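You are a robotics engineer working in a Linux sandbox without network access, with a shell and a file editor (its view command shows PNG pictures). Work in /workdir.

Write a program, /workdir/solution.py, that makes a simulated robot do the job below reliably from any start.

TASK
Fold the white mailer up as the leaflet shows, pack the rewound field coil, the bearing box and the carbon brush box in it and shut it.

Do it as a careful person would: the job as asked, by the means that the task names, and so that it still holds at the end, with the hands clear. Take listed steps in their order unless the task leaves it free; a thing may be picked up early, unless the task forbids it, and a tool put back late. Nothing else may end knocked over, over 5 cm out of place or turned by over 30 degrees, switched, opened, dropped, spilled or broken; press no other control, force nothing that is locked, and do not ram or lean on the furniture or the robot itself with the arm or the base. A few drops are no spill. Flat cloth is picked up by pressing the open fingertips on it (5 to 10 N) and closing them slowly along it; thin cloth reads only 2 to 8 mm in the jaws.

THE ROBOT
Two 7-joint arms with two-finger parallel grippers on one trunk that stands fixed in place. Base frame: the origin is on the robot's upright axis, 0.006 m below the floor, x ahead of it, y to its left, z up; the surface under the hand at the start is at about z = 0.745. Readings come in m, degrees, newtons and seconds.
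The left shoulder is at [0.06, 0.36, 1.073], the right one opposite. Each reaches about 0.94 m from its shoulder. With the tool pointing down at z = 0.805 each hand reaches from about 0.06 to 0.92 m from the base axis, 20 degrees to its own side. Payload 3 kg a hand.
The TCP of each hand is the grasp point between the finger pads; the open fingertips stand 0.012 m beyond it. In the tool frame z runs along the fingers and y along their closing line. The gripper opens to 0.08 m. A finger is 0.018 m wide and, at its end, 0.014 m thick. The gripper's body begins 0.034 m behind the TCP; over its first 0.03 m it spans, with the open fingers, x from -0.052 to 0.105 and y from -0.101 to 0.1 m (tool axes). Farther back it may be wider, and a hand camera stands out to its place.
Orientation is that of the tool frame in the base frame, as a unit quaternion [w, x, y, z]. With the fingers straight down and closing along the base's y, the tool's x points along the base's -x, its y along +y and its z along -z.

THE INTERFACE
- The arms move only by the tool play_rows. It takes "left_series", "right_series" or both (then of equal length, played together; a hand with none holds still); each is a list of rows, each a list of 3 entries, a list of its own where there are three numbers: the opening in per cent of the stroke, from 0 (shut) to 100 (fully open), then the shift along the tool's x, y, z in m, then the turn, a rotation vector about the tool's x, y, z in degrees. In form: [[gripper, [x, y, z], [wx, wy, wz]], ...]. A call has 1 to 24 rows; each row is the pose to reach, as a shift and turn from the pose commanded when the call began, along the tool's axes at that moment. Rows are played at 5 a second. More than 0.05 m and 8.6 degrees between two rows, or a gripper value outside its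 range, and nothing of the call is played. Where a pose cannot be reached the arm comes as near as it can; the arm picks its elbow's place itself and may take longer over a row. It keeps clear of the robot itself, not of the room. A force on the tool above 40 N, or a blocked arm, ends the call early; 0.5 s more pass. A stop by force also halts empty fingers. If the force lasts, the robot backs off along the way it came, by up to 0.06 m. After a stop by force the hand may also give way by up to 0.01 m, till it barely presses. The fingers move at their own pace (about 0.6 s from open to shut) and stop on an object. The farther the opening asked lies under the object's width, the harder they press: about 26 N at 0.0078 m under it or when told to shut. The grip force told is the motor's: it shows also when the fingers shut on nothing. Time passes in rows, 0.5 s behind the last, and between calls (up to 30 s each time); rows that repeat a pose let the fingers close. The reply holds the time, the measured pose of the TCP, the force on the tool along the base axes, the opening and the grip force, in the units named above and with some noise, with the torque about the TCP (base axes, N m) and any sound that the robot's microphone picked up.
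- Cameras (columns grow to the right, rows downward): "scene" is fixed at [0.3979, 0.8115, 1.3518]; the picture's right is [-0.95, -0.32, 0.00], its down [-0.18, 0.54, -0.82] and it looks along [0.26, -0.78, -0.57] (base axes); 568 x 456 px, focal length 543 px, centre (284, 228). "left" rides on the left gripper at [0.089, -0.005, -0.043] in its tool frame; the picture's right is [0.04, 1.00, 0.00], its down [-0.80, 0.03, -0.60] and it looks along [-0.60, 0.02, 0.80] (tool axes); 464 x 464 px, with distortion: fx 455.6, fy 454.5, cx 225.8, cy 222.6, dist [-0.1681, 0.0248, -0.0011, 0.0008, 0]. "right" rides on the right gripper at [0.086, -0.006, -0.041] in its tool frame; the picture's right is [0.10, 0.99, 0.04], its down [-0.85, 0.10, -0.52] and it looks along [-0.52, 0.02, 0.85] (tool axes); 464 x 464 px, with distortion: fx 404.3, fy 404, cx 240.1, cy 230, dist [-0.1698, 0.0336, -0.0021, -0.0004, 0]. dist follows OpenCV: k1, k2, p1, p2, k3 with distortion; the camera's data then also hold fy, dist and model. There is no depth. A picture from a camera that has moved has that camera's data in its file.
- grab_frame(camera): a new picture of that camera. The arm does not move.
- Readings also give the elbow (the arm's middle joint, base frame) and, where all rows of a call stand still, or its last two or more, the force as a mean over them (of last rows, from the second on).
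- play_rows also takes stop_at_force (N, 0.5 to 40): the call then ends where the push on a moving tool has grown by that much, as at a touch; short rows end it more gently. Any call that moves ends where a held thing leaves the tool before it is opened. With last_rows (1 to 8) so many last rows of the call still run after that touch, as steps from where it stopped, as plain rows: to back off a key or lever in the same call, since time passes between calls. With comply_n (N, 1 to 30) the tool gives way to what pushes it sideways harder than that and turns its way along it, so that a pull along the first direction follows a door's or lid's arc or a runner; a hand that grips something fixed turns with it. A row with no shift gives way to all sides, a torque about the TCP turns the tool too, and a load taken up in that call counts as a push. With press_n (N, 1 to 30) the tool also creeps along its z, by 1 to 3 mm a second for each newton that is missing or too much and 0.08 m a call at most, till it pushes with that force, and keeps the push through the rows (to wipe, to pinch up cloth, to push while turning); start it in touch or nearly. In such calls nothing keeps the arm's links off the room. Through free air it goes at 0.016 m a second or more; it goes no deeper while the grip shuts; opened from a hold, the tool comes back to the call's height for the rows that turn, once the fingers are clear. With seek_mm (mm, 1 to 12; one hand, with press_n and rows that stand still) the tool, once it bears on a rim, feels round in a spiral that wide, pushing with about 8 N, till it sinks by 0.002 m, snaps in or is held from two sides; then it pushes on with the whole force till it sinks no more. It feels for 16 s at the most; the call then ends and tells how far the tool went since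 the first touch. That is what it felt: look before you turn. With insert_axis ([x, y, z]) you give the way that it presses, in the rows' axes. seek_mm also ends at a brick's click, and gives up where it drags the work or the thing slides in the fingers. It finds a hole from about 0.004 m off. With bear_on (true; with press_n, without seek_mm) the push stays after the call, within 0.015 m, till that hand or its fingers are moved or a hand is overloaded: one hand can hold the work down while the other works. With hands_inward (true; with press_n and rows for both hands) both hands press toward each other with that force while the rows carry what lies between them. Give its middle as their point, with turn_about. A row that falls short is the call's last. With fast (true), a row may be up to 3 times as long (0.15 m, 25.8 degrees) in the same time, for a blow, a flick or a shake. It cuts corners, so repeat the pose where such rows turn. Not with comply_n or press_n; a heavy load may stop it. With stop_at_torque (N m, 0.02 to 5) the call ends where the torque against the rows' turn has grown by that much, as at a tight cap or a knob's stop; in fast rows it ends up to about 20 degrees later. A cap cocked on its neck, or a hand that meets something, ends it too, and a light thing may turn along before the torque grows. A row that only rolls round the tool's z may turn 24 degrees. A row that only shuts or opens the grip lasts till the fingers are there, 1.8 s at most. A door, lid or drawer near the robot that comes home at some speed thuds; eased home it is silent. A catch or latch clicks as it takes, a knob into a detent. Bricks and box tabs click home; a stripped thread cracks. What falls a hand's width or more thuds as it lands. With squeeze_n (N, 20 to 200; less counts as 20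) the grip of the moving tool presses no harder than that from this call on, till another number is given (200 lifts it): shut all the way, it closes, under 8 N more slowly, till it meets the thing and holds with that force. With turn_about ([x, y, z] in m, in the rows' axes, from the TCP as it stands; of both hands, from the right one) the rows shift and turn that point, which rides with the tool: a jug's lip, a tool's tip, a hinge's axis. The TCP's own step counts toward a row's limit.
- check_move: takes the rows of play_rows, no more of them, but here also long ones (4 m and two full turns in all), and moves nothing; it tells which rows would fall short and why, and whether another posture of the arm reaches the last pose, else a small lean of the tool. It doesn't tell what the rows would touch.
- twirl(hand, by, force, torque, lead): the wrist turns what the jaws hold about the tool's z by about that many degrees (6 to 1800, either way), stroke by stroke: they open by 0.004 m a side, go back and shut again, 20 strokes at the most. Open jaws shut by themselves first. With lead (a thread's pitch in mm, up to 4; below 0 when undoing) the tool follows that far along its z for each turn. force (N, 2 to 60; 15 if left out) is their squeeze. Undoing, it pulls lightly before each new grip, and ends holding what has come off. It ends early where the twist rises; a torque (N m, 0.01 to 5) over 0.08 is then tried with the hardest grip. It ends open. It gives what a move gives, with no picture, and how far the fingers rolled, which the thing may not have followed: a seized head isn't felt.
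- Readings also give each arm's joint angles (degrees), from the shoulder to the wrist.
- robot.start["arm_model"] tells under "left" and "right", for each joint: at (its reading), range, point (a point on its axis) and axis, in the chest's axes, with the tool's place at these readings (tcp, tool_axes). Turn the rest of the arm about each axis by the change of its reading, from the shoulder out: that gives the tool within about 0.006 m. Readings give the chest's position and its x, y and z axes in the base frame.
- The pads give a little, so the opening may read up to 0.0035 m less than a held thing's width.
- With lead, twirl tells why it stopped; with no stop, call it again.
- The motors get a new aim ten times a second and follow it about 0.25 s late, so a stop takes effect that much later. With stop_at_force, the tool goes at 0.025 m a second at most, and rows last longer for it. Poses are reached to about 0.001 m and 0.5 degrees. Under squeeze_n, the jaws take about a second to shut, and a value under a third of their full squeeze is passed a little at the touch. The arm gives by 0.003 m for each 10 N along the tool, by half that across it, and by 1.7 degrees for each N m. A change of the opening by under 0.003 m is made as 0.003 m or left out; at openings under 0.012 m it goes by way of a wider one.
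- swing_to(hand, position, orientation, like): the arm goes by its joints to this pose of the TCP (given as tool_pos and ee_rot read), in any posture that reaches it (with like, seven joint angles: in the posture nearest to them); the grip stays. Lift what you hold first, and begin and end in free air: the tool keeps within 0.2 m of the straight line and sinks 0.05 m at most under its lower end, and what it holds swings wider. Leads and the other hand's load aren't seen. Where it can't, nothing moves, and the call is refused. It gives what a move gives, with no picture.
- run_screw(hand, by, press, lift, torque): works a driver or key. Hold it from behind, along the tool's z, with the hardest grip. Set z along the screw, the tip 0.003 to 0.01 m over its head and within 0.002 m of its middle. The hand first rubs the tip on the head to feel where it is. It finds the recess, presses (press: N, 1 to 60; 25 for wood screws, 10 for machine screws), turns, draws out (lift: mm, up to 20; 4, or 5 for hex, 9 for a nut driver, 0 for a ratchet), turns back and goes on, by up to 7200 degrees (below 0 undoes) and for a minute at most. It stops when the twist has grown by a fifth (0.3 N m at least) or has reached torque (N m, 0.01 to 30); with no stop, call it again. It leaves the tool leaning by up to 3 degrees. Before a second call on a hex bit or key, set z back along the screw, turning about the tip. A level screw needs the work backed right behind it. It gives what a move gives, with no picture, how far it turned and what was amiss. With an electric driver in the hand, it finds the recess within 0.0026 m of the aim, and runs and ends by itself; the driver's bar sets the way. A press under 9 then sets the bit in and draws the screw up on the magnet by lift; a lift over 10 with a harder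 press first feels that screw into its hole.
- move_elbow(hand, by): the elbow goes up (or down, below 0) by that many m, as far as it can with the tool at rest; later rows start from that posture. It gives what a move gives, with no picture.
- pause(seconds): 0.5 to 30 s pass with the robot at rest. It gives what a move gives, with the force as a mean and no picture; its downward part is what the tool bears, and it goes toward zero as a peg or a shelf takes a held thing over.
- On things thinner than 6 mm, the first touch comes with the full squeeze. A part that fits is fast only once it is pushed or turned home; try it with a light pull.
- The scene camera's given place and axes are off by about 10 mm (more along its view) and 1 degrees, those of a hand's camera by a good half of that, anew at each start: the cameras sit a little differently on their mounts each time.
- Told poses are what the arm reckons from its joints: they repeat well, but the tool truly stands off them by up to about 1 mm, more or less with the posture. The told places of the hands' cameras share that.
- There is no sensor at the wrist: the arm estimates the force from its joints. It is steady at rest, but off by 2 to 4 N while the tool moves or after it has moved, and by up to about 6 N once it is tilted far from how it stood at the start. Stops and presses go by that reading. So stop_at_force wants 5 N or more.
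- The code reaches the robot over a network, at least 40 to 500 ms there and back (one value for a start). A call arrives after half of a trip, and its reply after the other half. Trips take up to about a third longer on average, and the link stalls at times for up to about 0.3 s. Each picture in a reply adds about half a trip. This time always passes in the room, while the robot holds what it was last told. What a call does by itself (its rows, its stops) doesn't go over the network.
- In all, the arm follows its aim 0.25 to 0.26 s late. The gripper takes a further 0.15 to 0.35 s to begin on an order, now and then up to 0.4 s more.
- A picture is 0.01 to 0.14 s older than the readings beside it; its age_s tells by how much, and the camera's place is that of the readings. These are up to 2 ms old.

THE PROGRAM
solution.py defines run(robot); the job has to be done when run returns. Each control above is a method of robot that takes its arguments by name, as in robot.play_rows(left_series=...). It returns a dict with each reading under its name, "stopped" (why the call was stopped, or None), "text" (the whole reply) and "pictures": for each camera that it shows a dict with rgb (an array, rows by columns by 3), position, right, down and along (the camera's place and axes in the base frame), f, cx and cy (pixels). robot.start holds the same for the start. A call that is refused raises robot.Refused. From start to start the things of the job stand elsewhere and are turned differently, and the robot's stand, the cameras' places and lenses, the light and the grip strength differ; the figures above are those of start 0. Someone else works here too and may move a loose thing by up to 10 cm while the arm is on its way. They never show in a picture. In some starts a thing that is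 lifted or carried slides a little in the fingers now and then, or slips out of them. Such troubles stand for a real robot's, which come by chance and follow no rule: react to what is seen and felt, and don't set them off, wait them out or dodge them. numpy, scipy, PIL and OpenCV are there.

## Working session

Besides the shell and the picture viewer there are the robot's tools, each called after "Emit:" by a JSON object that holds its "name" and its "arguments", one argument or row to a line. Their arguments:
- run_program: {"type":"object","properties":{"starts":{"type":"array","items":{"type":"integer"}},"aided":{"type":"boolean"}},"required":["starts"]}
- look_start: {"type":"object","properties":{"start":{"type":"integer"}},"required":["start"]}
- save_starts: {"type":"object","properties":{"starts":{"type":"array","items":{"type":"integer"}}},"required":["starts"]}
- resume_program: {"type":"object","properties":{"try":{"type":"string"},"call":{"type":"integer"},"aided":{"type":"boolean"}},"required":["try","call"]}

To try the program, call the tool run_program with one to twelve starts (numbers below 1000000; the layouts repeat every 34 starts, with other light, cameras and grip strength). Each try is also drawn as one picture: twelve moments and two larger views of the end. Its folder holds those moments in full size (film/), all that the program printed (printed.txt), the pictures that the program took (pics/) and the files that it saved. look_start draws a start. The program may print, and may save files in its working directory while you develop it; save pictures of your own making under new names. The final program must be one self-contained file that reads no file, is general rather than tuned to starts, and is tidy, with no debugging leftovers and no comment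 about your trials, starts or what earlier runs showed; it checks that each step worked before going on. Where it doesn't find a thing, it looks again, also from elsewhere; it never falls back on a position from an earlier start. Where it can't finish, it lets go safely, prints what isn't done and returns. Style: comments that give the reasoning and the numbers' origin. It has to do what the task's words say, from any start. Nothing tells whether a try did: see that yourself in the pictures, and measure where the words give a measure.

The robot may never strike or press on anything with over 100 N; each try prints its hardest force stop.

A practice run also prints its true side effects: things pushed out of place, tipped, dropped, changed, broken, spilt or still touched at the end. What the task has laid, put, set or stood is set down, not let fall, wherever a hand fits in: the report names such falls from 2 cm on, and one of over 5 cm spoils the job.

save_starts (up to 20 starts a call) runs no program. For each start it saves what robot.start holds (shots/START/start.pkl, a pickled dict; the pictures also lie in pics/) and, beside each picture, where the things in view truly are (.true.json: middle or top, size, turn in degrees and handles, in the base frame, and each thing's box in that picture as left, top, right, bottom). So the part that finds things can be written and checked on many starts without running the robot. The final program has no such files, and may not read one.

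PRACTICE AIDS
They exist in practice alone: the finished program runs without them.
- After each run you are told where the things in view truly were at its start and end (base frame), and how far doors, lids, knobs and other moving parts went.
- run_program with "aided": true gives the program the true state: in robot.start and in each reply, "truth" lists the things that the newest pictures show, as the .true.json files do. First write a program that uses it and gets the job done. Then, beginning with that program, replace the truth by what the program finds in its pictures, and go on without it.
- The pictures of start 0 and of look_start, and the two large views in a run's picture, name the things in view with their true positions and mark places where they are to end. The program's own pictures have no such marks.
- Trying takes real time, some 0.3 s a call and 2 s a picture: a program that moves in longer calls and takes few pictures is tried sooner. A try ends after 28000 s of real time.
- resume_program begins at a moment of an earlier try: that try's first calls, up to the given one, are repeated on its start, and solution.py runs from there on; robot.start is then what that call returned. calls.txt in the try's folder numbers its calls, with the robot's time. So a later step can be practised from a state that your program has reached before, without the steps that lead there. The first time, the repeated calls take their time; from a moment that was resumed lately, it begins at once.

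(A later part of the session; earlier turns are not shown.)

```bash
cd /workdir && cat src/3_sight.py src/4_move.py
```

```text
# ---------------------------------------------------------------- pictures

class View:
    """A hand camera's picture, as the logarithm of its colours, and the camera's told pose."""

    def __init__(self, side, picture, hand, width):
        self.side, self.lens = side, picture
        axes = np.array([picture[axis] for axis in ("right", "down", "along")]).T
        self.told = self.camera = pose(1000 * np.array(picture["position"]), axes)
        self.log = np.log(cv2.GaussianBlur(np.float32(picture["rgb"]), (0, 0), 0.7) + 10)
        # The hand's own fingers are blanked out, with 8 mm to spare for the camera's error.
        hidden = np.zeros(self.log.shape[:2], np.uint8)
        for sign in SIDES:
            finger = [(x, sign * (width / 2 + y), z) for x in (-17, 17) for y, z in
                      ((-8, TIP + 8), (22, TIP + 8), (-8, -20), (34, -20))]
            cv2.fillConvexPoly(hidden, cv2.convexHull(np.int32(self.pixels(hand, finger))), 1)
        self.log[hidden > 0] = np.nan

    def correct(self, error):
        self.camera = self.told @ pose(error[:3], turn(error[3:], 1))

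    def pixels(self, frame, points):
        local = apply(inverse(self.camera) @ frame, points)
        depth = np.maximum(local[..., 2], 1)
        x, y = local[..., 0] / depth, local[..., 1] / depth
        k1, k2, p1, p2, k3 = self.lens.get("dist", np.zeros(5))
        r = np.minimum(x * x + y * y, 1.2)   # far outside the picture the formula would fold back
        gain = 1 + k1 * r + k2 * r ** 2 + k3 * r ** 3 + 2 * p1 * np.clip(y, -1, 1) + 2 * p2 * np.clip(x, -1, 1)
        return np.stack([self.lens["f"] * (x * gain + p2 * r) + self.lens["cx"],
                         self.lens.get("fy", self.lens["f"]) * (y * gain + p1 * r) + self.lens["cy"]], -1)

    def at_pixels(self, pixels):
        """Log colours at a table of pixels; NaN where the picture shows nothing."""
        return cv2.remap(self.log, np.float32(pixels), None, cv2.INTER_LINEAR, borderValue=(np.nan,) * 3)

    def colours(self, frame, points):
        return self.at_pixels(self.pixels(frame, points))


def grid(x0, x1, y0, y1, pitch, z=0):
    x, y = np.meshgrid(np.arange(x0, x1, pitch), np.arange(y0, y1, pitch))
    return np.stack([x, y, 0 * x + z], -1)


def median(values):
    """Median over the first axis of whatever was seen; NaN where nothing was."""
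    return np.ma.median(np.ma.masked_invalid(values), axis=0).filled(np.nan)


# ---------------------------------------------------------------- fitting the mailer to pictures

# Wood lacks blue.  Taking off most of the red makes this measure nearly blind to shade.
PALENESS = np.float32([-0.7, 0, 1])


class Edges:
    """Points on those edges of the mailer that a view shows.  `free` ones stand against the
    background; the others are creases, or edges in front of more card."""

    def __init__(self, view, frame, angles):
        self.view = view
        frames = np.array(list(panel_frames(angles).values()))
        self.eye = apply(inverse(frame), view.camera[:3, 3])
        owner, flat, along, outward = OUTLINE
        turns = frames[owner, :3, :3]
        points = np.einsum("nij,nj->ni", turns, flat) + frames[owner, :3, 3]
        # The cut edges are brown, so the white ends with the face that is turned to the camera.
        facing = np.sign(((self.eye - points) * turns[:, :, 2]).sum(1, keepdims=True)) * CARD / 2
        flat, points = flat + facing * (0, 0, 1), points + facing * turns[:, :, 2]
        across = np.cross(points - self.eye, np.einsum("nij,nj->ni", turns, along))
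        across /= np.linalg.norm(across, axis=1, keepdims=True)
        across *= np.sign(np.einsum("ni,nij,nj->n", across, turns, outward))[:, None]
        within, beside, beyond = (self.depths(frames, points + d * across) for d in (-1.5, 3, 7))
        for depths in (within, beside):
            depths[owner, np.arange(len(owner))] = np.inf
        free = np.isinf(beyond.min(0))
        parallel = abs(np.einsum("ni,ni->n", frames[beyond.argmin(0), :3, 2], turns[:, :, 2])) > 0.9
        keep = ((within.min(0) > -2) & (beyond.min(0) > -15) & (np.isinf(beside.min(0)) == free)
                & ~(parallel & (beyond.min(0) < 20)))
        self.owner, self.flat, self.points, self.across = owner[keep], flat[keep], points[keep], across[keep]
        self.free = free[keep]
        self.pixels = view.pixels(frame, self.points)
        self.normals = view.pixels(frame, self.points + self.across) - self.pixels
        self.normals /= np.linalg.norm(self.normals, axis=1, keepdims=True) + 1e-9

    def depths(self, frames, points):
        """How far behind each point its line of sight meets each panel; infinite if it misses."""
        depths = []
        for T, (_, _, _, outline) in zip(frames, PANELS.values()):
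            eye, rays = apply(inverse(T), self.eye), (points - self.eye) @ T[:3, :3]
            t = (CARD / 2 - eye[2]) / (rays[:, 2] + 1e-9)
            normals = outward_normals(outline)
            hit = ((eye + t[:, None] * rays)[:, :2] @ normals.T < (outline * normals).sum(1) + 1).all(1)
            depths.append(np.where(hit & (t > 0), (t - 1) * np.linalg.norm(rays, axis=1), np.inf))
        return np.array(depths)

    def strengths(self, reach):
        """Offsets across the edges, in pixels, and how much of an edge each of them shows."""
        offsets = np.arange(-reach - 1.5, reach + 1.6, 0.5)
        colours = self.view.at_pixels(self.pixels[:, None] + offsets[:, None] * self.normals[:, None])
        drop = colours[:, :-6] - colours[:, 6:]
        # Against the bench, blue drops by 0.4 and more; card on card differs by about 0.15.
        outer = np.minimum(drop[..., 2] / 0.4, drop @ PALENESS / 0.12)
        return offsets[3:-3], np.where(self.free[:, None], np.maximum(outer, 0), abs(drop[..., 1]) / 0.15)


def agreement(views, frame, angles, reach):
    """For each edge point in sight: from -1 if the pictures show no edge near it to 1 if they do."""
    best = np.concatenate([Edges(view, frame, angles).strengths(reach)[1].max(1) for view in views])
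    return 2 * np.minimum(best[np.isfinite(best)], 1) - 1


def search_mailer(views, frame, angles, xs, ys, yaws):
    """Of these shifts and turns of `frame`, the one that has most card just inside the mailer's
    outline and least just outside."""
    shifts = np.array([(x, y, 0) for x in xs for y in ys])
    band = 0.7 * (xs[1] - xs[0])
    scores = np.zeros((len(yaws), len(shifts)))
    for view in views:
        edges = Edges(view, frame, angles)
        steady = edges.free & (edges.points[:, 2] < 70)   # the open lid sways too much to go by
        points, across = edges.points[steady][::3], edges.across[steady][::3]
        for score, yaw in zip(scores, yaws):
            inside, outside = (view.colours(frame, shifts[:, None] + (points + d * across) @ turn("z", yaw).T)
                               for d in (-band, band))
            score += np.nansum(np.clip((inside - outside) @ PALENESS, -0.3, 0.3), axis=1)
    yaw, shift = np.unravel_index(scores.argmax(), scores.shape)
    return frame @ flat_pose(*shifts[shift, :2], yaws[yaw])


def fit_mailer(views, frame, angles, creases=(), errors=None, reaches=(8, 5, 3, 2)):
    """Draw the model's edges onto the nearest ones in the pictures, by shifting and turning the
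    mailer, by bending `creases` and, if they are given, by changing the cameras' `errors`."""
    for reach in reaches:
        found = []
        for view in views:
            edges = Edges(view, frame, angles)
            offsets, strengths = edges.strengths(reach)
            strengths = np.nan_to_num(strengths) * (1 - 0.4 * (offsets / (reach + 2)) ** 2)
            found.append((edges, offsets[strengths.argmax(1)], np.minimum(strengths.max(1), 1)))

        def changed(p):
            bent = {name: angles.get(name, 0) + d for name, d in zip(creases, p[3:])}
            moved = errors and {side: errors[side] + d for side, d in zip(SIDES, p[-12:].reshape(2, 6))}
            return frame @ flat_pose(*p[:3]), {**angles, **bent}, moved

        def misfit(p):
            new_frame, new_angles, new_errors = changed(p)
            frames = np.array(list(panel_frames(new_angles).values()))
            terms = [p / 30]
            for edges, offset, weight in found:
                if errors:
                    edges.view.correct(new_errors[edges.view.side])
                T = frames[edges.owner]
                pixels = edges.view.pixels(new_frame, np.einsum("nij,nj->ni", T[:, :3, :3], edges.flat) + T[:, :3, 3])
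                miss = ((pixels - edges.pixels) * edges.normals).sum(1) - offset
                terms.append(weight * miss / np.sqrt(1 + (2 * miss / reach) ** 2))   # strays count little
            # The cameras are said to be off by about 5 mm and half a degree.
            return np.concatenate(terms + [3 * e / np.repeat((5, 0.5), 3) for e in (new_errors or {}).values()])

        best = least_squares(misfit, np.zeros(3 + len(creases) + 12 * bool(errors)), method="lm").x
        misfit(best)
        frame, angles, errors = changed(best)
    return frame, angles, errors


# ---------------------------------------------------------------- finding the goods

# name: (weights on log red, green and blue, each row of which has to come out high; length; width).
# The weights set the thing off from wood and card; the coil's second row rules out plain red.
GOODS = {"rewound field coil": ([(1, -0.9, -0.25), (0, 2.5, -2.5)], 50, 42),
         "bearing box": ([(-1, 0, 1)], 45, 45),
         "carbon brush box": ([(-0.3, 1.8, -1)], 55, 34)}
GOODS_TOP = 16


def morph(image, how, size, shape=cv2.MORPH_ELLIPSE):
    return cv2.morphologyEx(np.float32(image), how, cv2.getStructuringElement(shape, (int(size) | 1,) * 2))


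def spot(name, points, colours, wood):
    """Blobs of this thing's colour and size in a map, best first, as (x, y, heading of the length)."""
    weights, length, width = GOODS[name]
    mm = 1 / (points[0, 1, 0] - points[0, 0, 0])
    likeness = np.fmax((colours @ np.transpose(weights)).min(-1), max(min(weights @ wood), 0))
    likeness = morph(cv2.GaussianBlur(likeness, (0, 0), mm), cv2.MORPH_CLOSE, 26 * mm)   # fills print and tapes
    likeness -= morph(likeness, cv2.MORPH_OPEN, 70 * mm, cv2.MORPH_RECT)                 # drops larger things
    core = morph(likeness, cv2.MORPH_OPEN, 22 * mm)                                      # drops thinner ones
    found = []
    while core.max() > 0.05:
        peak = np.unravel_index(core.argmax(), core.shape)
        labels = ndimage.label(morph(likeness > core[peak] / 2, cv2.MORPH_OPEN, 9 * mm) + (core >= core[peak]))[0]
        blob = labels == labels[peak]
        (x, y), size, heading = cv2.minAreaRect(np.float32(points[blob][:, :2]))
        misfit = max(abs(max(size) - length - 3), abs(min(size) - width - 2))   # a side face shows too
        if misfit < 16:
            found.append((core[peak] * (1 - misfit / 20), (x, y, heading + 90 * (size[1] > size[0]))))
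        core[morph(blob, cv2.MORPH_DILATE, 30 * mm) > 0] = 0
    return [np.array(place) for _, place in sorted(found, reverse=True)]


# ---------------------------------------------------------------- looking

SHOULDER = (360, 60)   # the right one, in the bench frame
BENCH_MAP = grid(-700, 700, 200, 1000, 2)


def stretch(side, x, y):
    return np.hypot(x - side * SHOULDER[0], y - SHOULDER[1])


def nearer_hand(x):
    return RIGHT if x > 0 else LEFT


class Eyes:
    """What the hand cameras have found out about the bench, the mailer and the goods."""

    def __init__(self, arms):
        self.arms = arms
        self.errors = {side: np.zeros(6) for side in SIDES}
        self.bench = pose((0, 0, 745), turn("z", -90))   # the told height, till it has been felt
        self.mailer, self.angles = None, dict.fromkeys(PANELS, 0)
        self.white = self.wood = None
        self.places = {}

    def view(self, side):
        picture = self.arms.call("grab_frame", camera=NAME[side])["pictures"][NAME[side]]
        view = View(side, picture, self.arms.measured(side), self.arms.opening(side))
        view.correct(self.errors[side])
        return view

    def views_from(self, frame, poses):
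        self.arms.frame = frame
        views = []
        for T in poses:
            self.arms.move_both({side: mirrored(T, side) for side in SIDES}, dict.fromkeys(SIDES, OPEN),
                                over=ABOVE_ALL, hold=1)
            views += [self.view(side) for side in SIDES]
            self.arms.unwind()
        return views

    def survey(self, x=250):
        """Three views from each hand, which together cover all of the bench that is within reach."""
        return self.views_from(self.bench, [pose((x, 380, 500), tool(camera, 0, -7)) for camera in (120, 85, 45)])

    def colours(self, views, points):
        """The bench from above, with the card as white."""
        return median([view.colours(self.bench, points) - self.white[view.side] for view in views])

    def find_blank(self, views):
        self.mailer = search_mailer(views, self.bench, {}, np.arange(-400, 401, 20), np.arange(340, 821, 20),
                                    np.arange(0, 360, 6))
        self.calibrate(views)

    def calibrate(self, views):
        """The flat blank serves as a target: it tells how the cameras really sit, and their colour casts."""
        self.mailer[2, 3] = self.bench[2, 3]
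        self.mailer, _, self.errors = fit_mailer(views, self.mailer, {}, (), self.errors, (16, 10, 6, 3, 2))
        self.white = {side: median(np.vstack([view.colours(self.mailer, grid(-220, 220, -50, 50, 10)).reshape(-1, 3)
                                              for view in views if view.side == side])) for side in SIDES}
        colours = self.colours(views, BENCH_MAP[::4, ::4])
        self.wood = median(colours[colours[..., 0] - colours[..., 2] > 0.2])

    def bare_wood(self, views):
        """Where the map shows the bench's own hue, and a frame on its front edge, ahead of the robot."""
        hue, wood = np.diff(self.colours(views, BENCH_MAP)), np.diff(self.wood)
        bare = np.linalg.norm(hue - wood, axis=-1) < 0.55 * np.linalg.norm(wood)
        bare = morph(morph(bare, cv2.MORPH_CLOSE, 3), cv2.MORPH_OPEN, 7) > 0
        x, y, _ = BENCH_MAP[1:][bare[1:] & ~bare[:-1] & np.isfinite(hue[:-1, :, 0])].T
        slopes, offsets = np.linspace(-0.25, 0.25, 101), np.arange(200, 600, 6)
        votes = np.array([np.histogram(y - slope * x, offsets)[0] for slope in slopes])
        slope, offset = np.unravel_index(votes.argmax(), votes.shape)
        return bare, flat_pose(0, offsets[offset] + 3, np.degrees(np.arctan(slopes[slope])))

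    def look_at(self, name, x, y):
        """Look down on a place from 350 mm; where the thing lies, if it is within 150 mm of there."""
        side = nearer_hand(x)
        self.arms.frame = self.bench
        # The camera looks 35 degrees ahead of the fingers; far out, the wrist cannot undo all of that.
        R = tool(90, 0, np.interp(stretch(side, x, y), (600, 750, 850), (-25, -5, 15)))
        self.arms.move_both({side: at((x, y, GOODS_TOP), R, (-110, 0, 245)), -side: mirrored(ASIDE, -side)},
                            {side: OPEN}, over=ABOVE_ALL, hold=1)
        self.arms.unwind()
        points = grid(x - 180, x + 180, y - 180, y + 180, 1, GOODS_TOP)
        return next(iter(spot(name, points, self.colours([self.view(side)], points), self.wood)), None)

    def likely_places(self, name):
        yield from self.places.get(name, [])[:3]
        for x in (250, 400):
            points = BENCH_MAP + (0, 0, GOODS_TOP)
            yield from spot(name, points, self.colours(self.survey(x), points), self.wood)[:3]

    def find(self, name):
        for x, y, *_ in self.likely_places(name):
            place = self.look_at(name, x, y) if stretch(nearer_hand(x), x, y) < 900 else None
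            if place is not None:
                self.places[name] = [place]
                return place
        raise Setback(f"the {name} is nowhere to be seen")

    def read_mailer(self, views, expected):
        """Update the mailer's place and angles; `expected` tells how the last step should have left
        the creases that it bent.  False if the pictures do not bear the model out."""
        def bend(angles, name, trials):
            return max(({**angles, name: a} for a in trials), key=lambda a: sum(agreement(views, frame, a, 3) - 0.2))

        for reach, pitch in ((16, 4), (130, 10)):   # the mailer may have been shoved
            angles = {**self.angles, **expected}
            shifts = np.arange(-reach, reach + 1, pitch)
            frame = search_mailer(views, self.mailer, angles, shifts, shifts, shifts / 3)
            loose = [name for name in PANELS if angles[name] not in (0, 90)]   # neither untouched nor locked
            for name in loose:
                angles = bend(angles, name, range(111, -1, -3) if name in expected else angles[name] + np.arange(-18, 19, 3))
            frame, angles, _ = fit_mailer(views, frame, angles, loose, reaches=(6, 4, 3, 2))
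            self.quality = agreement(views, frame, angles, 2).mean()
            if self.quality > 0.4:
                self.mailer, self.angles = frame, angles
                return True
        return False

    def watch(self, expected=None):
        views = self.views_from(self.mailer, [pose((170, -30, 310), tool(20, 5))])
        self.read_mailer(views, expected or {})


# ---------------------------------------------------------------- moving the goods and the blank

NOTCH = np.array([151.0, 63.0])   # the inner corner between an ear and a side wall of the flat blank
CARRY = 45                        # fingertip height at which a held thing clears the others
GRIP_HEIGHT = 7                   # clears the card and leaves 9 mm or more of the goods between the pads


def upright(side, x, y, twist=0):
    """Fingers down and camera to the robot; close to its shoulder and far out, the hand has to lean."""
    return tool(90 - twist, 0, np.interp(stretch(side, x, y), (240, 330, 750, 860), (-25, 0, 0, 38)))


def distance_to(mask):
    """For each point of the bench map, how far the nearest one in `mask` is."""
    return 2 * ndimage.distance_transform_edt(~mask)


def best_point(cost):
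    return BENCH_MAP[np.unravel_index(cost.argmin(), cost.shape)]


def feel_bench(arms, bare):
    """The height of the bench top, felt where the wood is bare all round."""
    x, y, _ = best_point(np.hypot(BENCH_MAP[..., 0], BENCH_MAP[..., 1] - 520) - 20 * np.minimum(distance_to(~bare), 70))
    side = nearer_hand(x)
    arms.move_both({side: at((x, y, 40), tool(90)), -side: mirrored(ASIDE, -side)}, {side: 0}, over=150, hold=1)
    height = arms.feel_down(side, 70, step=3)
    arms.nudge(side, z=60)
    if height is None:
        raise Setback("the bench top was not felt")
    return height


def slide_blank(arms, blank, goal):
    """Two fingertips in opposite notches cage the blank, without squeezing it, and slide it toward
    `goal`.  The arms allow the line between them 70 degrees either way, so a large turn takes two goes."""
    yaw, wanted = turn_vector(blank[:3, :3])[2], turn_vector(goal[:3, :3] @ blank[:3, :3].T)[2]
    choices = []
    for diagonal in ((1, 1), (1, -1)):
        line = wrapped(yaw + diagonal[1] * np.degrees(np.arctan2(*NOTCH[::-1])), 180)
        swing = np.clip(line + wanted, -70, 70) - line
        choices.append((abs(line) > 70, round(abs(wanted - swing)), abs(line - 20), swing, diagonal))
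    *_, swing, diagonal = min(choices)
    right_corner = np.array(diagonal) * np.sign(blank[0, :2] @ (NOTCH * diagonal))
    half_tip = np.array([14, 9])

    def in_notch(side, T, gap, z):
        x, y, _ = apply(T, (*side * right_corner * (NOTCH + abs(T[:2, :2].T) @ half_tip + gap), 0))
        return resting((x, y, z), upright(side, x, y))

    arms.move_both({side: [in_notch(side, blank, 14, z) for z in (50, 7)] for side in SIDES},
                   dict.fromkeys(SIDES, 0), over=120, hold=1)
    ride = {}
    for side in SIDES:
        felt = arms.feel_down(side, 10, step=1)   # None beyond the bench's edge
        if felt is not None and felt > 2:
            raise Setback("a fingertip came down on the card")
        ride[side] = (felt or 0) + 1.2
        arms.move(side, in_notch(side, blank, 14, ride[side]))
    arms.move_both({side: in_notch(side, blank, 2, ride[side]) for side in SIDES}, step=5)
    # Shifting comes first: only at the goal is there sure to be room for turning.
    way = apply(goal, BLANK_MIDDLE) - apply(blank, BLANK_MIDDLE)
    path = [shifted(blank, *way * t) for t in np.linspace(0, 1, 5)]
    path += [path[-1] @ about(BLANK_MIDDLE, "z", a) for a in np.linspace(0, swing, 2 + int(abs(swing) / 3))]
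    arms.move_both({side: [in_notch(side, T, 2, ride[side]) for T in path] for side in SIDES}, step=12)
    arms.move_both({side: [in_notch(side, path[-1], 8, z) for z in (ride[side], 50)] for side in SIDES})


def pick_up(arms, name, place, crosswise):
    """Take a thing across its width, or `crosswise` to that.  Returns the hand that holds it."""
    x, y, heading = place
    side = nearer_hand(x)
    _, length, width = GOODS[name]
    twist = wrapped(wrapped(heading + 90, 90 if length == width else 180) + 90 * crosswise, 180)
    opening = min((length if crosswise else width) + 26, OPEN)
    grip = resting((x, y, GRIP_HEIGHT), upright(side, x, y, twist), corners=tip_corners(width / 2))
    arms.move(side, [shifted(grip, z=70), shifted(grip, z=22)], opening, step=40, hold=1)
    if arms.move(side, grip, step=4, stop_at_force=7) and arms.tip(side)[2] > 12:
        raise Setback(f"a finger came down on something at the {name}")
    arms.move(side, None, 0, hold=4, squeeze_n=20)   # the gentlest grip, for the cartons' sake
    check_grip(arms, side, 12, length + 10, "the " + name)
    arms.nudge(side, z=CARRY - GRIP_HEIGHT, step=10)
    check_grip(arms, side, 12, length + 10, "the " + name)
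    return side


def set_down(arms, side, name, spot_on):
    """Lower the held thing toward the pose `spot_on` till it stands, and let go of it."""
    check_grip(arms, side, 12, OPEN, "the " + name)
    arms.move(side, shifted(spot_on, z=22), hold=1)
    arms.move(side, shifted(spot_on, z=-8), step=2, stop_at_force=5)
    arms.nudge(side, z=0.5)
    arms.jaws(side, arms.opening(side) + 8, squeeze_n=200)
    arms.move(side, arms.here(side) @ pose((0, 0, -70)), step=12)


def park(arms, side, name, x, y):
    standing = resting((x, y, GRIP_HEIGHT), upright(side, x, y))
    arms.move(side, shifted(standing, z=CARRY - GRIP_HEIGHT))
    set_down(arms, side, name, standing)


def pack(arms, side, name, end):
    """Put the held thing in the middle of the mailer or at one `end`.  The hand is longer than the
    box, so at an end it leans inward: that keeps its palm and the finger's root off the side wall."""
    R = tool(90, -13 * end)
    standing = at((end * (69 - arms.opening(side) / 2), -3, CARD + GRIP_HEIGHT + 4), R)
    # The thing stays low till it is beside the mailer and then goes over the side wall, in front of the lid.
    way_in = nearer_hand(arms.here(side)[0, 3])
    arms.move(side, [at((way_in * 260, -10, CARRY), tool(90)), at((way_in * 190, -10, 90), tool(90)),
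                     shifted(standing, z=82)])
    set_down(arms, side, name, standing)
```

```bash
cd /workdir && cat src/5_fold.py src/6_job.py
```

```text
# ---------------------------------------------------------------- folding (all in the mailer frame)
#
# A crease keeps about 0.6 of the angle to which it was bent, less 9 degrees, so each one is bent
# well past where it is to stay.  The mailer weighs next to nothing: one hand holds it while the
# other folds.  Poses are written for the right hand and mirrored for the left.

UPRIGHT = 89   # a side wall only rolls in between a front and a back wall that stand at 84 to 91 degrees


def press_down(arms, side, x, y, R, newtons, over=None):
    """Hold the card on the bench with the open fingertips."""
    on_card = mirrored(resting((x, y, CARD), R, corners=tip_corners(OPEN)), side)
    arms.move(side, [shifted(on_card, z=70), shifted(on_card, z=6)], OPEN, over=over)
    arms.move(side, shifted(on_card, z=-newtons / STIFFNESS), step=2.5)


def check_grip(arms, side, least, most, what):
    if not least < arms.opening(side) < most:
        raise Setback(f"the {NAME[side]} hand does not hold {what}")


def on_front_wall(side, angle, inward):
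    """The grip near the front wall's end; leaning `inward`, it leaves room for the other hand."""
    grip = at((np.interp(inward, (0, 30), (55, 68)), -61.5, 53.5), tool(0, inward), (0, 0, 0))
    return about(FRONT_CREASE, "x", 90 - angle) @ mirrored(grip, side)


def pinch_front_wall(arms, side, angle=UPRIGHT, inward=0):
    """Take the front wall as a handle.  Returns the hand's pose."""
    grip = on_front_wall(side, angle, inward)
    arms.move(side, [shifted(grip, z=70), grip], 70, over=ABOVE_ALL)
    arms.jaws(side, 0)
    check_grip(arms, side, 1.5, 5, "the front wall")
    return grip


def fold_front(arms):
    """The front wall hangs over the bench's edge.  A fingertip gets under it and bends it over to
    139 degrees, where its ears meet the side walls."""
    def on_wall(angle):
        # With more than 15 degrees of lean, the hand would come down on the robot's own stand.
        # So the wall's edge rides on the side of the fingers till the tip can reach in farther.
        R = tool(80, *(np.interp(angle, (75, 135), ends) for ends in ((0, 5), (15, 0))))
        wall = panel_frames({"front": angle})["front"]
        return mirrored(poking(apply(wall, (60, np.interp(angle, (0, 45), (-117.5, -111.5)), 0)), R, -wall[:3, 2]), LEFT)

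    holder = tool(90, 0, -45)
    below = shifted(on_wall(0), z=-15)
    arms.move_both({LEFT: shifted(below, y=-20, z=120), RIGHT: at((45, 25, 100), holder)}, {LEFT: 0, RIGHT: OPEN}, step=30)
    press_down(arms, RIGHT, 45, 25, holder, 22)
    arms.move(LEFT, shifted(below, y=-20, z=30), hold=1)
    if arms.move(LEFT, [shifted(below, y=-20), shifted(below, y=-7)], step=5, stop_at_force=8):
        raise Setback("there is no room under the front wall")
    arms.move(LEFT, [shifted(below, y=-1), on_wall(0)], step=4)
    arms.move(LEFT, [on_wall(a) for a in np.linspace(0, 139, 18)], step=10, hold=1)
    arms.move(LEFT, [on_wall(a) for a in np.linspace(139, 45, 9)] + [shifted(on_wall(45), y=-10, z=60)])
    arms.nudge(RIGHT, z=70)


def wing_grip(angle, tilt=0, width=0, inset=0, slant=0):
    """The right hand round the flat right wing, with the back wall at `angle` and the floor tipped
    up by `tilt`.  The finger behind the wing touches it."""
    flat = at((125, 199.5 - inset, 1.5), tool(180, 55, slant - 90), (0, width / 2, 0))
    return about(FRONT_CREASE, "x", tilt) @ panel_frames({"back": angle})["back"] @ flat


def fold_back(arms, place):
    """Lift the blank by its front wall, take the right lid wing from the side and swing lid and
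    back wall over together: the back wall's crease has the longest lever, so only it gives.
    On the way the blank is brought back from the bench's edge, to `place` (base frame)."""
    under = wing_grip(20, width=OPEN, slant=28)   # slanted to keep the hand's body off the bench
    arms.move(RIGHT, shifted(under, x=90, z=80), OPEN, over=200)
    handle = pinch_front_wall(arms, LEFT)
    arms.frame = place
    arms.move(LEFT, pose((0, 0, 65), turn("y", -17)) @ handle, step=10)
    arms.move(RIGHT, [shifted(under, x=60), under])
    check_grip(arms, LEFT, 1.5, 5, "the front wall")
    arms.move_both({LEFT: handle, RIGHT: wing_grip(4, 23, OPEN)}, step=10)
    # The jaws lag two rows behind the arm, so they are told each opening that much earlier.
    arms.move(RIGHT, [wing_grip(4, 23, w) for w in (70, 55, 40, 25, 10, 3, 3)], [60, 45, 30, 15, 5, 0, 0], hold=2)
    check_grip(arms, RIGHT, 1.5, 5, "the lid wing")
    arms.move(RIGHT, [wing_grip(a, np.interp(a, (4, 50), (23, 0))) for a in np.linspace(4, 90, 14)])
    # The upright lid holds the blank down while the left hand moves out of its way.
    arms.move(RIGHT, wing_grip(90, inset=4), step=2)
    arms.move(LEFT, None, 50)
    arms.move(LEFT, [shifted(handle, z=40), shifted(handle, x=-150, z=40)], OPEN)
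    press_down(arms, LEFT, 200, 0, tool(0, 20), 18)
    arms.move(RIGHT, [wing_grip(a, inset=2) for a in np.linspace(90, 137, 9)], hold=2)
    arms.move(RIGHT, [wing_grip(a, inset=2) for a in np.linspace(135, 64, 11)])
    arms.jaws(RIGHT, 60)
    arms.move_both({RIGHT: arms.here(RIGHT) @ pose((0, 0, -60)), LEFT: shifted(arms.here(LEFT), z=60)})


def fold_ear(arms, side, wall, wall_angle, over):
    """Push an ear round to 140 degrees with the shut fingers; it springs back to about 70."""
    end = 1 if wall == "back" else -1
    corners = np.vstack([tip_corners(0), tip_corners(0) - (0, 0, 10)]) - (0, 0, TIP)

    def on_ear(angle, gap=0):
        # These leans keep the hand's body clear of the bench, the lid and its wing.
        if wall == "back":
            R = tool(np.interp(angle, (0, 112), (152, 230)), 50, np.interp(angle, (0, 40, 112), (-5, 0, 21)))
        else:
            R = tool(np.interp(angle, (0, 112), (160, 130)), np.interp(angle, (60, 140), (40, 25)), -5)
        name = (wall + " ear", RIGHT)
        ear = panel_frames({wall: wall_angle + 3 * cos_sin(angle)[1], name: angle})[name]
        out = -ear[:3, 2]
        return mirrored(at(apply(ear, (133, end * 96.5, 0)) + out * (gap - (corners @ R.T @ out).min()), R), side)

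    start = on_ear(0, 8)
    arms.move(side, [shifted(start, x=side * 70, z=50), shifted(start, x=side * 45, z=10), start], 0, over=over)
    arms.move(side, [on_ear(a) for a in np.linspace(0, 140, 14)], hold=1)
    arms.move(side, [on_ear(a) for a in np.linspace(140, 60, 7)] + [shifted(on_ear(60), x=side * 50, z=50)])


def fold_ears(arms, side, angles):
    press_down(arms, -side, 200, 0, tool(0, 20), 18, ABOVE_ALL)
    over = ABOVE_ALL
    for wall in ("back", "front"):
        if angles[wall + " ear", side] < 55:
            fold_ear(arms, side, wall, angles[wall], over)
            over = None


def astride(side, x, z, inward, width):
    """Jaws across the side wall, camera to the robot: the inner fingertip is at (x, z)."""
    return mirrored(at((x, 0, z), tool(90, inward, 8), (0, width / 2 + 7, TIP)), side)


# Places (x, z, lean) of the fingertip that pushes a side wall from 45 degrees to upright.
STANDING_UP = [(170, 76, 35), (140, 90, 28), (115, 95, 18), (97, 95, 14)]


def under_side(side, out=0, up=0):
    return mirrored(at((205 + out, 0, 31 + up), tool(180, 65)), side)


def get_under_side(arms, side, handle, over=None):
    """The other hand lifts the mailer by `handle`, so that this one gets under the flat side wall."""
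    arms.move(side, [under_side(side, 60, 70), under_side(side, 55, 5)], 0, over=over)
    arms.move(-side, pose((0, 0, 45), turn("y", -10 * side)) @ handle, step=10)
    arms.move(side, under_side(side))
    arms.move(-side, handle, step=10)
    check_grip(arms, -side, 1.5, 5, "the front wall")


def raise_side(arms, side):
    half_up = mirrored(at((192, 0, 55), tool(150, 50)), side)
    arms.move(side, [under_side(side), half_up] + [astride(side, *place, 0) for place in STANDING_UP], step=10)


def squeezing(side, width):
    """The outer pad's upper edge lies on the side wall.  Leaning 20 degrees, the inner finger lifts
    the tabs a little as it closes; level, they would jam on the floor short of their slots."""
    x, lean = (np.interp(width, (38, 46), ends) for ends in ((99.5, 103), (-20, -8)))
    return mirrored(at((x, 0, 44), tool(90, lean, 8), (0, -width / 2, TIP - 17)), side)


def roll_over(arms, side):
    """From the upright side wall on: the inner finger rolls its upper half over the ears and down."""
    arms.move(side, [astride(side, 95, 97, 10, w) for w in (5, 15, 30, 46)], [15, 30, 46, 46])
    over = [astride(side, *place, 46) for place in ((80, 101, 5), (62, 92, 0), (52, 73, 0), (52, 50, 0))]
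    if arms.move(side, over, step=5, stop_at_force=22):
        raise Setback(f"the {NAME[side]} side wall does not go over its ears")
    arms.move(side, squeezing(side, 46), step=6)


def press_tabs_home(arms, side):
    """The palm flattens the wall's narrow top, so that the tabs will bear on the floor and stay
    where the jaws push them.  With the jaws off again, all of the palm's push goes into the tabs."""
    arms.clicked = False
    for widths in ([38, 32, 27], [23, 19, 16]):
        arms.move(side, [squeezing(side, w) for w in widths], widths, hold=2)
    level = mirrored(at((95, 2, 26), tool(90, 0, 8)), side)
    for width in (7, 4, 8, 0):
        if not arms.clicked:
            arms.move(side, level, step=4)
            arms.jaws(side, 16)
            arms.jaws(side, width)
            check_grip(arms, side, 8, 20, "its side wall")
            arms.bear_down(side, 31)
    arms.jaws(side, 46)
    arms.nudge(side, z=70)


def crease_first_side(arms, angles):
    """Bend the right side wall up once, so that it stays off the bench when both hands have let go.
    Folding the ears has pushed the front wall out by some 10 degrees; that is put right too."""
    get_under_side(arms, RIGHT, pinch_front_wall(arms, LEFT, angles["front"] + 8), ABOVE_ALL)
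    raise_side(arms, RIGHT)
    arms.move(LEFT, [on_front_wall(LEFT, a, 0) for a in (76, UPRIGHT, UPRIGHT, 80, 71)], step=8)
    arms.move(RIGHT, [astride(RIGHT, *place, 0) for place in STANDING_UP[::-1] + [(200, 62, 35), (250, 90, 35)]], step=12)
    arms.jaws(LEFT, 40)
    arms.move(LEFT, arms.here(LEFT) @ pose((0, 0, -60)))


def lock_first_side(arms, angles):
    """The right wall only rolls over ears that are down.  So the left hand lays its nearly level
    fingers on the highest corners of the two left ears and closes them, which draws front and back
    wall upright and holds the mailer.  A wall that lags has the higher corner and so the better grip."""
    def corner(wall, angle):
        ear = panel_frames({wall: angle, (wall + " ear", RIGHT): angles[wall + " ear", LEFT]})[wall + " ear", RIGHT]
        return apply(ear, (126.5, 120 if wall == "back" else -120, CARD / 2))

    def span(front, back):
        """The opening that has the corners 12 mm outside the pads, 5 within the fingers' backs."""
        return corner("back", back)[1] - corner("front", front)[1] - 24

    def on_ears(back, width, z, roll=0):
        return mirrored(at(corner("back", back) + (0, 0, z), tool(180, 75, -roll), (-9, width / 2 + 12, 0)), LEFT)

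    # At first the corners are too far apart.  So the hand, rolled a little, fetches the back one.
    front, back = angles["front"], next((a for a in range(60, 76) if span(angles["front"], a) < OPEN), 76)
    start = on_ears(angles["back"], OPEN, 7, 4)
    arms.move_both({LEFT: [shifted(start, x=-90, z=60), shifted(start, x=-40, z=16), start],
                    RIGHT: [under_side(RIGHT, 60, 70), under_side(RIGHT, 40)]},
                   {LEFT: OPEN, RIGHT: 0}, over=ABOVE_ALL, hold=2)
    press = arms.force(LEFT)[2] + 14   # tilted this far, the hand reads a force even in free air
    arms.bear_down(LEFT, press)
    z = 7 + arms.here(LEFT)[2, 3] - start[2, 3]
    arms.move(LEFT, [on_ears(a, OPEN, z, 4) for a in np.linspace(angles["back"], back, 5)]
              + [on_ears(back, OPEN, z + 1)], step=4, hold=2)
    arms.bear_down(LEFT, press, 2)
    raise_side(arms, RIGHT)
    for share in (1 / 3, 1 / 2, 1):
        z = arms.here(LEFT)[2, 3] - on_ears(back, OPEN, 0)[2, 3]
        front, back = (angle + share * (UPRIGHT - angle) for angle in (front, back))
        width = min(span(front, back), OPEN)
        arms.move(LEFT, [arms.here(LEFT), on_ears(back, width, z)], width, step=1, hold=2)
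        arms.bear_down(LEFT, press, 1)
    roll_over(arms, RIGHT)
    press_tabs_home(arms, RIGHT)
    arms.move(LEFT, [shifted(arms.here(LEFT), z=35), shifted(arms.here(LEFT), x=-90, z=55)])


def lock_second_side(arms, side):
    """Front and back wall now stand by themselves, and their ears lie on this side wall.  The open
    jaws go in between the ears and spread, which bends both to 170 degrees: they stay at 90."""
    def between_ears(x, z=42):
        return mirrored(at((x, 0, z), tool(180, 60)), side)

    handle = pinch_front_wall(arms, -side, inward=30)
    arms.move(side, [between_ears(190, 120), between_ears(155)], 50, over=ABOVE_ALL)
    arms.move(side, between_ears(62), step=10)
    arms.move(side, [between_ears(62)] * 3, [60, 68, 73], hold=3)
    arms.move(side, None, 50, hold=1)
    arms.move(side, between_ears(155), step=12)
    get_under_side(arms, side, handle)
    raise_side(arms, side)
    roll_over(arms, side)
    arms.jaws(-side, 50)
    arms.move(-side, handle @ pose((0, 0, -130)))
    press_tabs_home(arms, side)


def front_fingertip(R, width):
    """Inner and outer edge of that fingertip which is nearer to the robot."""
    return np.array([[0, -np.sign(R[1, 1]) * y, TIP] for y in (width / 2, width / 2 + 14)])


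def fold_wing(arms, side):
    """With the lid upright, one finger goes round the wing's crease and the other stays behind the
    lid; then the jaws squeeze the wing flat on the lid, which also makes a firm hold of the lid."""
    R = tool(180, 80)

    def on_wing(angle, gap=0):
        wing = panel_frames({"back": 90, ("wing", RIGHT): angle})["wing", RIGHT]
        out = -wing[:3, 2]
        place = apply(wing, (121, 197, 0)) + out * (gap + 1.5 * abs(out[0]))
        return mirrored(poking(place, R, out, front_fingertip(R, 50)), side)

    start = on_wing(0, 12)
    arms.move(side, [shifted(start, x=side * 90, z=60), shifted(start, x=side * 50), start], 50, over=ABOVE_ALL)
    arms.move(side, [on_wing(a) for a in np.linspace(0, 155, 17)])
    shutting = [mirrored(at((56, y, 137), R), side) for y in (68, 64, 62, 61, 60)]
    arms.move(side, shutting, [35, 25, 15, 5, 0], hold=2)
    check_grip(arms, side, 4.5, 12, "the lid and its wing")


def let_wing_go(arms, side):
    arms.nudge(side, y=-12, width=50, hold=2)
    arms.nudge(side, x=side * 40, y=-2, step=8)
    arms.nudge(side, x=side * 80, z=20)


def on_tuck(angle, gap=0):
    """The left hand's front finger on the tuck flap of the upright lid.  At 108 degrees the jaws,
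    38 apart, clasp the corner: that finger lies on the flap and the other one behind the lid."""
    R = tool(0, 10, np.interp(angle, (0, 108), (-20, -30)))
    tuck = panel_frames({"back": 90, "tuck": angle})["tuck"]
    out = -tuck[:3, 2]
    place = apply(tuck, (0, 244 + np.interp(angle, (50, 108), (44, 37)), 0)) + out * gap
    return mirrored(resting(place, R, out, front_fingertip(R, 38)), LEFT)


def shut_lid(arms):
    """Fold both wings and the tuck flap, and swing the lid down with the flap held in."""
    def on_lid(angle, ahead, width):
        place = apply(panel_frames({"back": 90, "lid": angle})["lid"], (0, 217, -1.5))
        return mirrored(at(place, tool(0, 10, ahead), (0, -width / 2, TIP)), LEFT)

    for side in SIDES:
        # The other hand steadies the lid by its flap and presses the box on the bench through it.
        flap = mirrored(at((30, 61.5, 212), tool(0, 10)), -side)
        arms.move(-side, [shifted(flap, z=50), flap], 70, over=ABOVE_ALL)
        arms.jaws(-side, 0)
        check_grip(arms, -side, 1.5, 5, "the tuck flap")
        arms.nudge(-side, z=-3)
        fold_wing(arms, side)
        if side == LEFT:
            let_wing_go(arms, LEFT)
            arms.jaws(RIGHT, 50)
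            arms.move(RIGHT, [shifted(flap, z=50), shifted(flap, x=180, z=70)], step=30)
    arms.jaws(LEFT, 38)
    start = on_tuck(0, 15)
    arms.move(LEFT, start, over=265)
    arms.move(LEFT, [on_tuck(a) for a in np.linspace(0, 108, 16)], step=8)
    let_wing_go(arms, RIGHT)
    # The flap's tip passes inside the front wall if it is bent by 104 degrees or more.
    arms.move(LEFT, [about(LID_CREASE, "x", a) @ on_tuck(108) for a in np.linspace(0, 72, 19)])
    # Now the flap is 16 mm in.  The front finger makes way and the other one presses the lid home.
    arms.move(LEFT, [on_lid(72, 30, 46), on_lid(73, 20, 60), on_lid(74, 15, 60)], 60)
    arms.move(LEFT, [on_lid(a, 10, 60) for a in (78, 82, 86, 89, 92)], step=3, hold=2)
    arms.nudge(LEFT, z=60)


# ---------------------------------------------------------------- the job

class Unfinished(Exception):
    """A step failed for good."""


class Job:
    def __init__(self, robot):
        self.arms = Arms(robot)
        self.eyes = Eyes(self.arms)
        self.room = self.inland = self.goal = None

    def let_go(self):
        """Open both hands a little and draw them back along their fingers."""
        for side in SIDES:
            for distance in (0, 70):
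                try:
                    self.arms.move(side, self.arms.here(side) @ pose((0, 0, -distance)),
                                   max(self.arms.width[side], min(self.arms.opening(side) + 15 * (not distance), OPEN)),
                                   step=10, hold=2, squeeze_n=200)
                except Setback as setback:
                    print("while letting go:", setback)

    def persist(self, what, step, *arguments, tries=4):
        for attempt in range(tries):
            try:
                return step(*arguments, attempt)
            except Setback as setback:
                print(f"{what}, attempt {attempt + 1}: {setback}")
                self.let_go()
        raise Unfinished(what)

    def blank(self):
        return inverse(self.eyes.bench) @ self.eyes.mailer

    def take_stock(self, attempt):
        eyes = self.eyes
        views = eyes.survey(250 + 50 * attempt)
        eyes.find_blank(views)
        eyes.bench = shifted(eyes.bench, z=feel_bench(self.arms, eyes.bare_wood(views)[0]))
        eyes.calibrate(views)
        bare, self.edge = eyes.bare_wood(views)
        self.inland = apply(inverse(self.edge), BENCH_MAP)[..., 1]
        points = BENCH_MAP + (0, 0, GOODS_TOP)
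        colours = eyes.colours(views, points)
        eyes.places = {name: spot(name, points, colours, eyes.wood) for name in GOODS}
        ours = np.zeros(bare.shape, np.uint8)
        for *_, outline in PANELS.values():
            corners = apply(self.blank(), np.pad(outline, ((0, 0), (0, 1))))
            cv2.fillConvexPoly(ours, np.int32((corners - BENCH_MAP[0, 0])[:, :2] / 2), 1)
        for places in eyes.places.values():
            for place in places[:1]:
                ours[np.linalg.norm(BENCH_MAP[..., :2] - place[:2], axis=-1) < 45] = 1
        self.room = distance_to(~bare & (distance_to(ours > 0) > 25) & (self.inland > 25))
        # First the front wall (124 from the middle) is to overhang by 30; then all lies on the bench again.
        self.brink, self.goal = self.edge @ pose((50, 94, 0)), self.edge @ pose((0, 130, 0))

    def in_the_way(self, points):
        """How deep these points lie in the space that the blank and the hands will sweep."""
        start, end = (apply(T, BLANK_MIDDLE) for T in (self.blank(), self.brink))
        x, y, _ = np.moveaxis(abs(apply(inverse(self.goal), points)), -1, 0)
        return np.max([300 - np.linalg.norm(points - middle, axis=-1) for middle in np.linspace(start, end, 5)]
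                      + [np.minimum(410 - x, 170 - y), 335 - x], axis=0)

    def clear_away(self, name, attempt):
        places = self.eyes.places
        place = self.eyes.find(name)
        if self.in_the_way(np.array([*place[:2], 0])) < 5:
            return
        side = nearer_hand(place[0])
        shortfalls = [self.in_the_way(BENCH_MAP) + 5, (120 - self.room) / 2, 2 * (55 - self.inland),
                      stretch(side, BENCH_MAP[..., 0], BENCH_MAP[..., 1]) - 750, -side * BENCH_MAP[..., 0]]
        shortfalls += [90 - np.linalg.norm(BENCH_MAP[..., :2] - other[:2], axis=-1)
                       for key in GOODS if key != name for other in places[key][:1]]
        x, y, _ = best_point(np.linalg.norm(BENCH_MAP[..., :2] - place[:2], axis=-1) + 30 * np.maximum(shortfalls, 0).sum(0))
        pick_up(self.arms, name, place, attempt == 2)
        places[name].insert(0, np.array([x, y]))
        park(self.arms, side, name, x, y)

    def square_blank(self, attempt):
        eyes = self.eyes
        for _ in range(4):
            eyes.find_blank(eyes.views_from(eyes.bench, [pose((250, 380, 500), tool(55, 0, -7))]))
            off = inverse(self.brink) @ self.blank()
            if abs(off[0, 3]) < 20 and abs(off[1, 3]) < 10 and abs(turn_vector(off[:3, :3])[2]) < 4:
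                poses = [pose((120, -110, 330), tool(115, 10, -8)), pose((240, -70, 350), tool(60, 0, -8)), pose((170, 60, 330), tool(5, 0))]
                return eyes.calibrate(eyes.views_from(eyes.mailer, poses))
            slide_blank(self.arms, self.blank(), self.brink)
        raise Setback("the blank does not follow the fingers")

    def fold(self, what, action, expected):
        def step(attempt):
            if attempt:
                self.eyes.watch()
            action()
            self.eyes.watch(expected)
            if any(self.eyes.angles[name] < angle - 15 for name, angle in expected.items()):
                raise Setback("it did not stay folded")
        self.persist(what, step, tries=1)

    def put_in(self, name, end, attempt):
        side = pick_up(self.arms, name, self.eyes.find(name), attempt == 2)
        self.arms.frame = self.eyes.mailer
        pack(self.arms, side, name, end)

    def do(self, first=0, last=99):
        arms, eyes = self.arms, self.eyes
        if not first:
            self.persist("finding the blank", self.take_stock)
            for name in GOODS:
                self.persist(f"setting the {name} aside", self.clear_away, name)
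            self.persist("laying the blank square", self.square_blank)
            eyes.watch()
        def back():
            eyes.mailer = eyes.bench @ self.goal
            fold_back(arms, eyes.mailer)
        def locked(side):
            return {"front": 88, "back": 88, ("outer", side): 89, **{(n, side): 90 for n in ("top", "inner", "front ear", "back ear")}}
        def packing():
            for name, end in zip(GOODS, (RIGHT, LEFT, 0)):
                self.persist(f"packing the {name}", self.put_in, name, end)
        for step in [("front", lambda: fold_front(arms), {"front": 67}),
            ("back", back, {"back": 61}),
            ("ears", lambda: fold_ears(arms, 1, eyes.angles), {("front ear", 1): 70, ("back ear", 1): 70}),
            ("ears", lambda: fold_ears(arms, -1, eyes.angles), {("front ear", -1): 70, ("back ear", -1): 70}),
            ("crease", lambda: crease_first_side(arms, eyes.angles), {("outer", RIGHT): 43, "front": 68}),
            ("lock1", lambda: lock_first_side(arms, eyes.angles), locked(RIGHT)),
            ("lock2", lambda: lock_second_side(arms, LEFT), locked(LEFT)),
            ("pack", packing, {}),
            ("shut", lambda: shut_lid(arms), dict.fromkeys(["lid", "tuck", ("wing", LEFT), ("wing", RIGHT)], 91))][max(first-1,0):last]:
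            self.fold(*step)


def run(robot):
    try:
        Job(robot).do()
    except Unfinished as what:
        print(f"Not done: {what}, and all that comes after it.")
```

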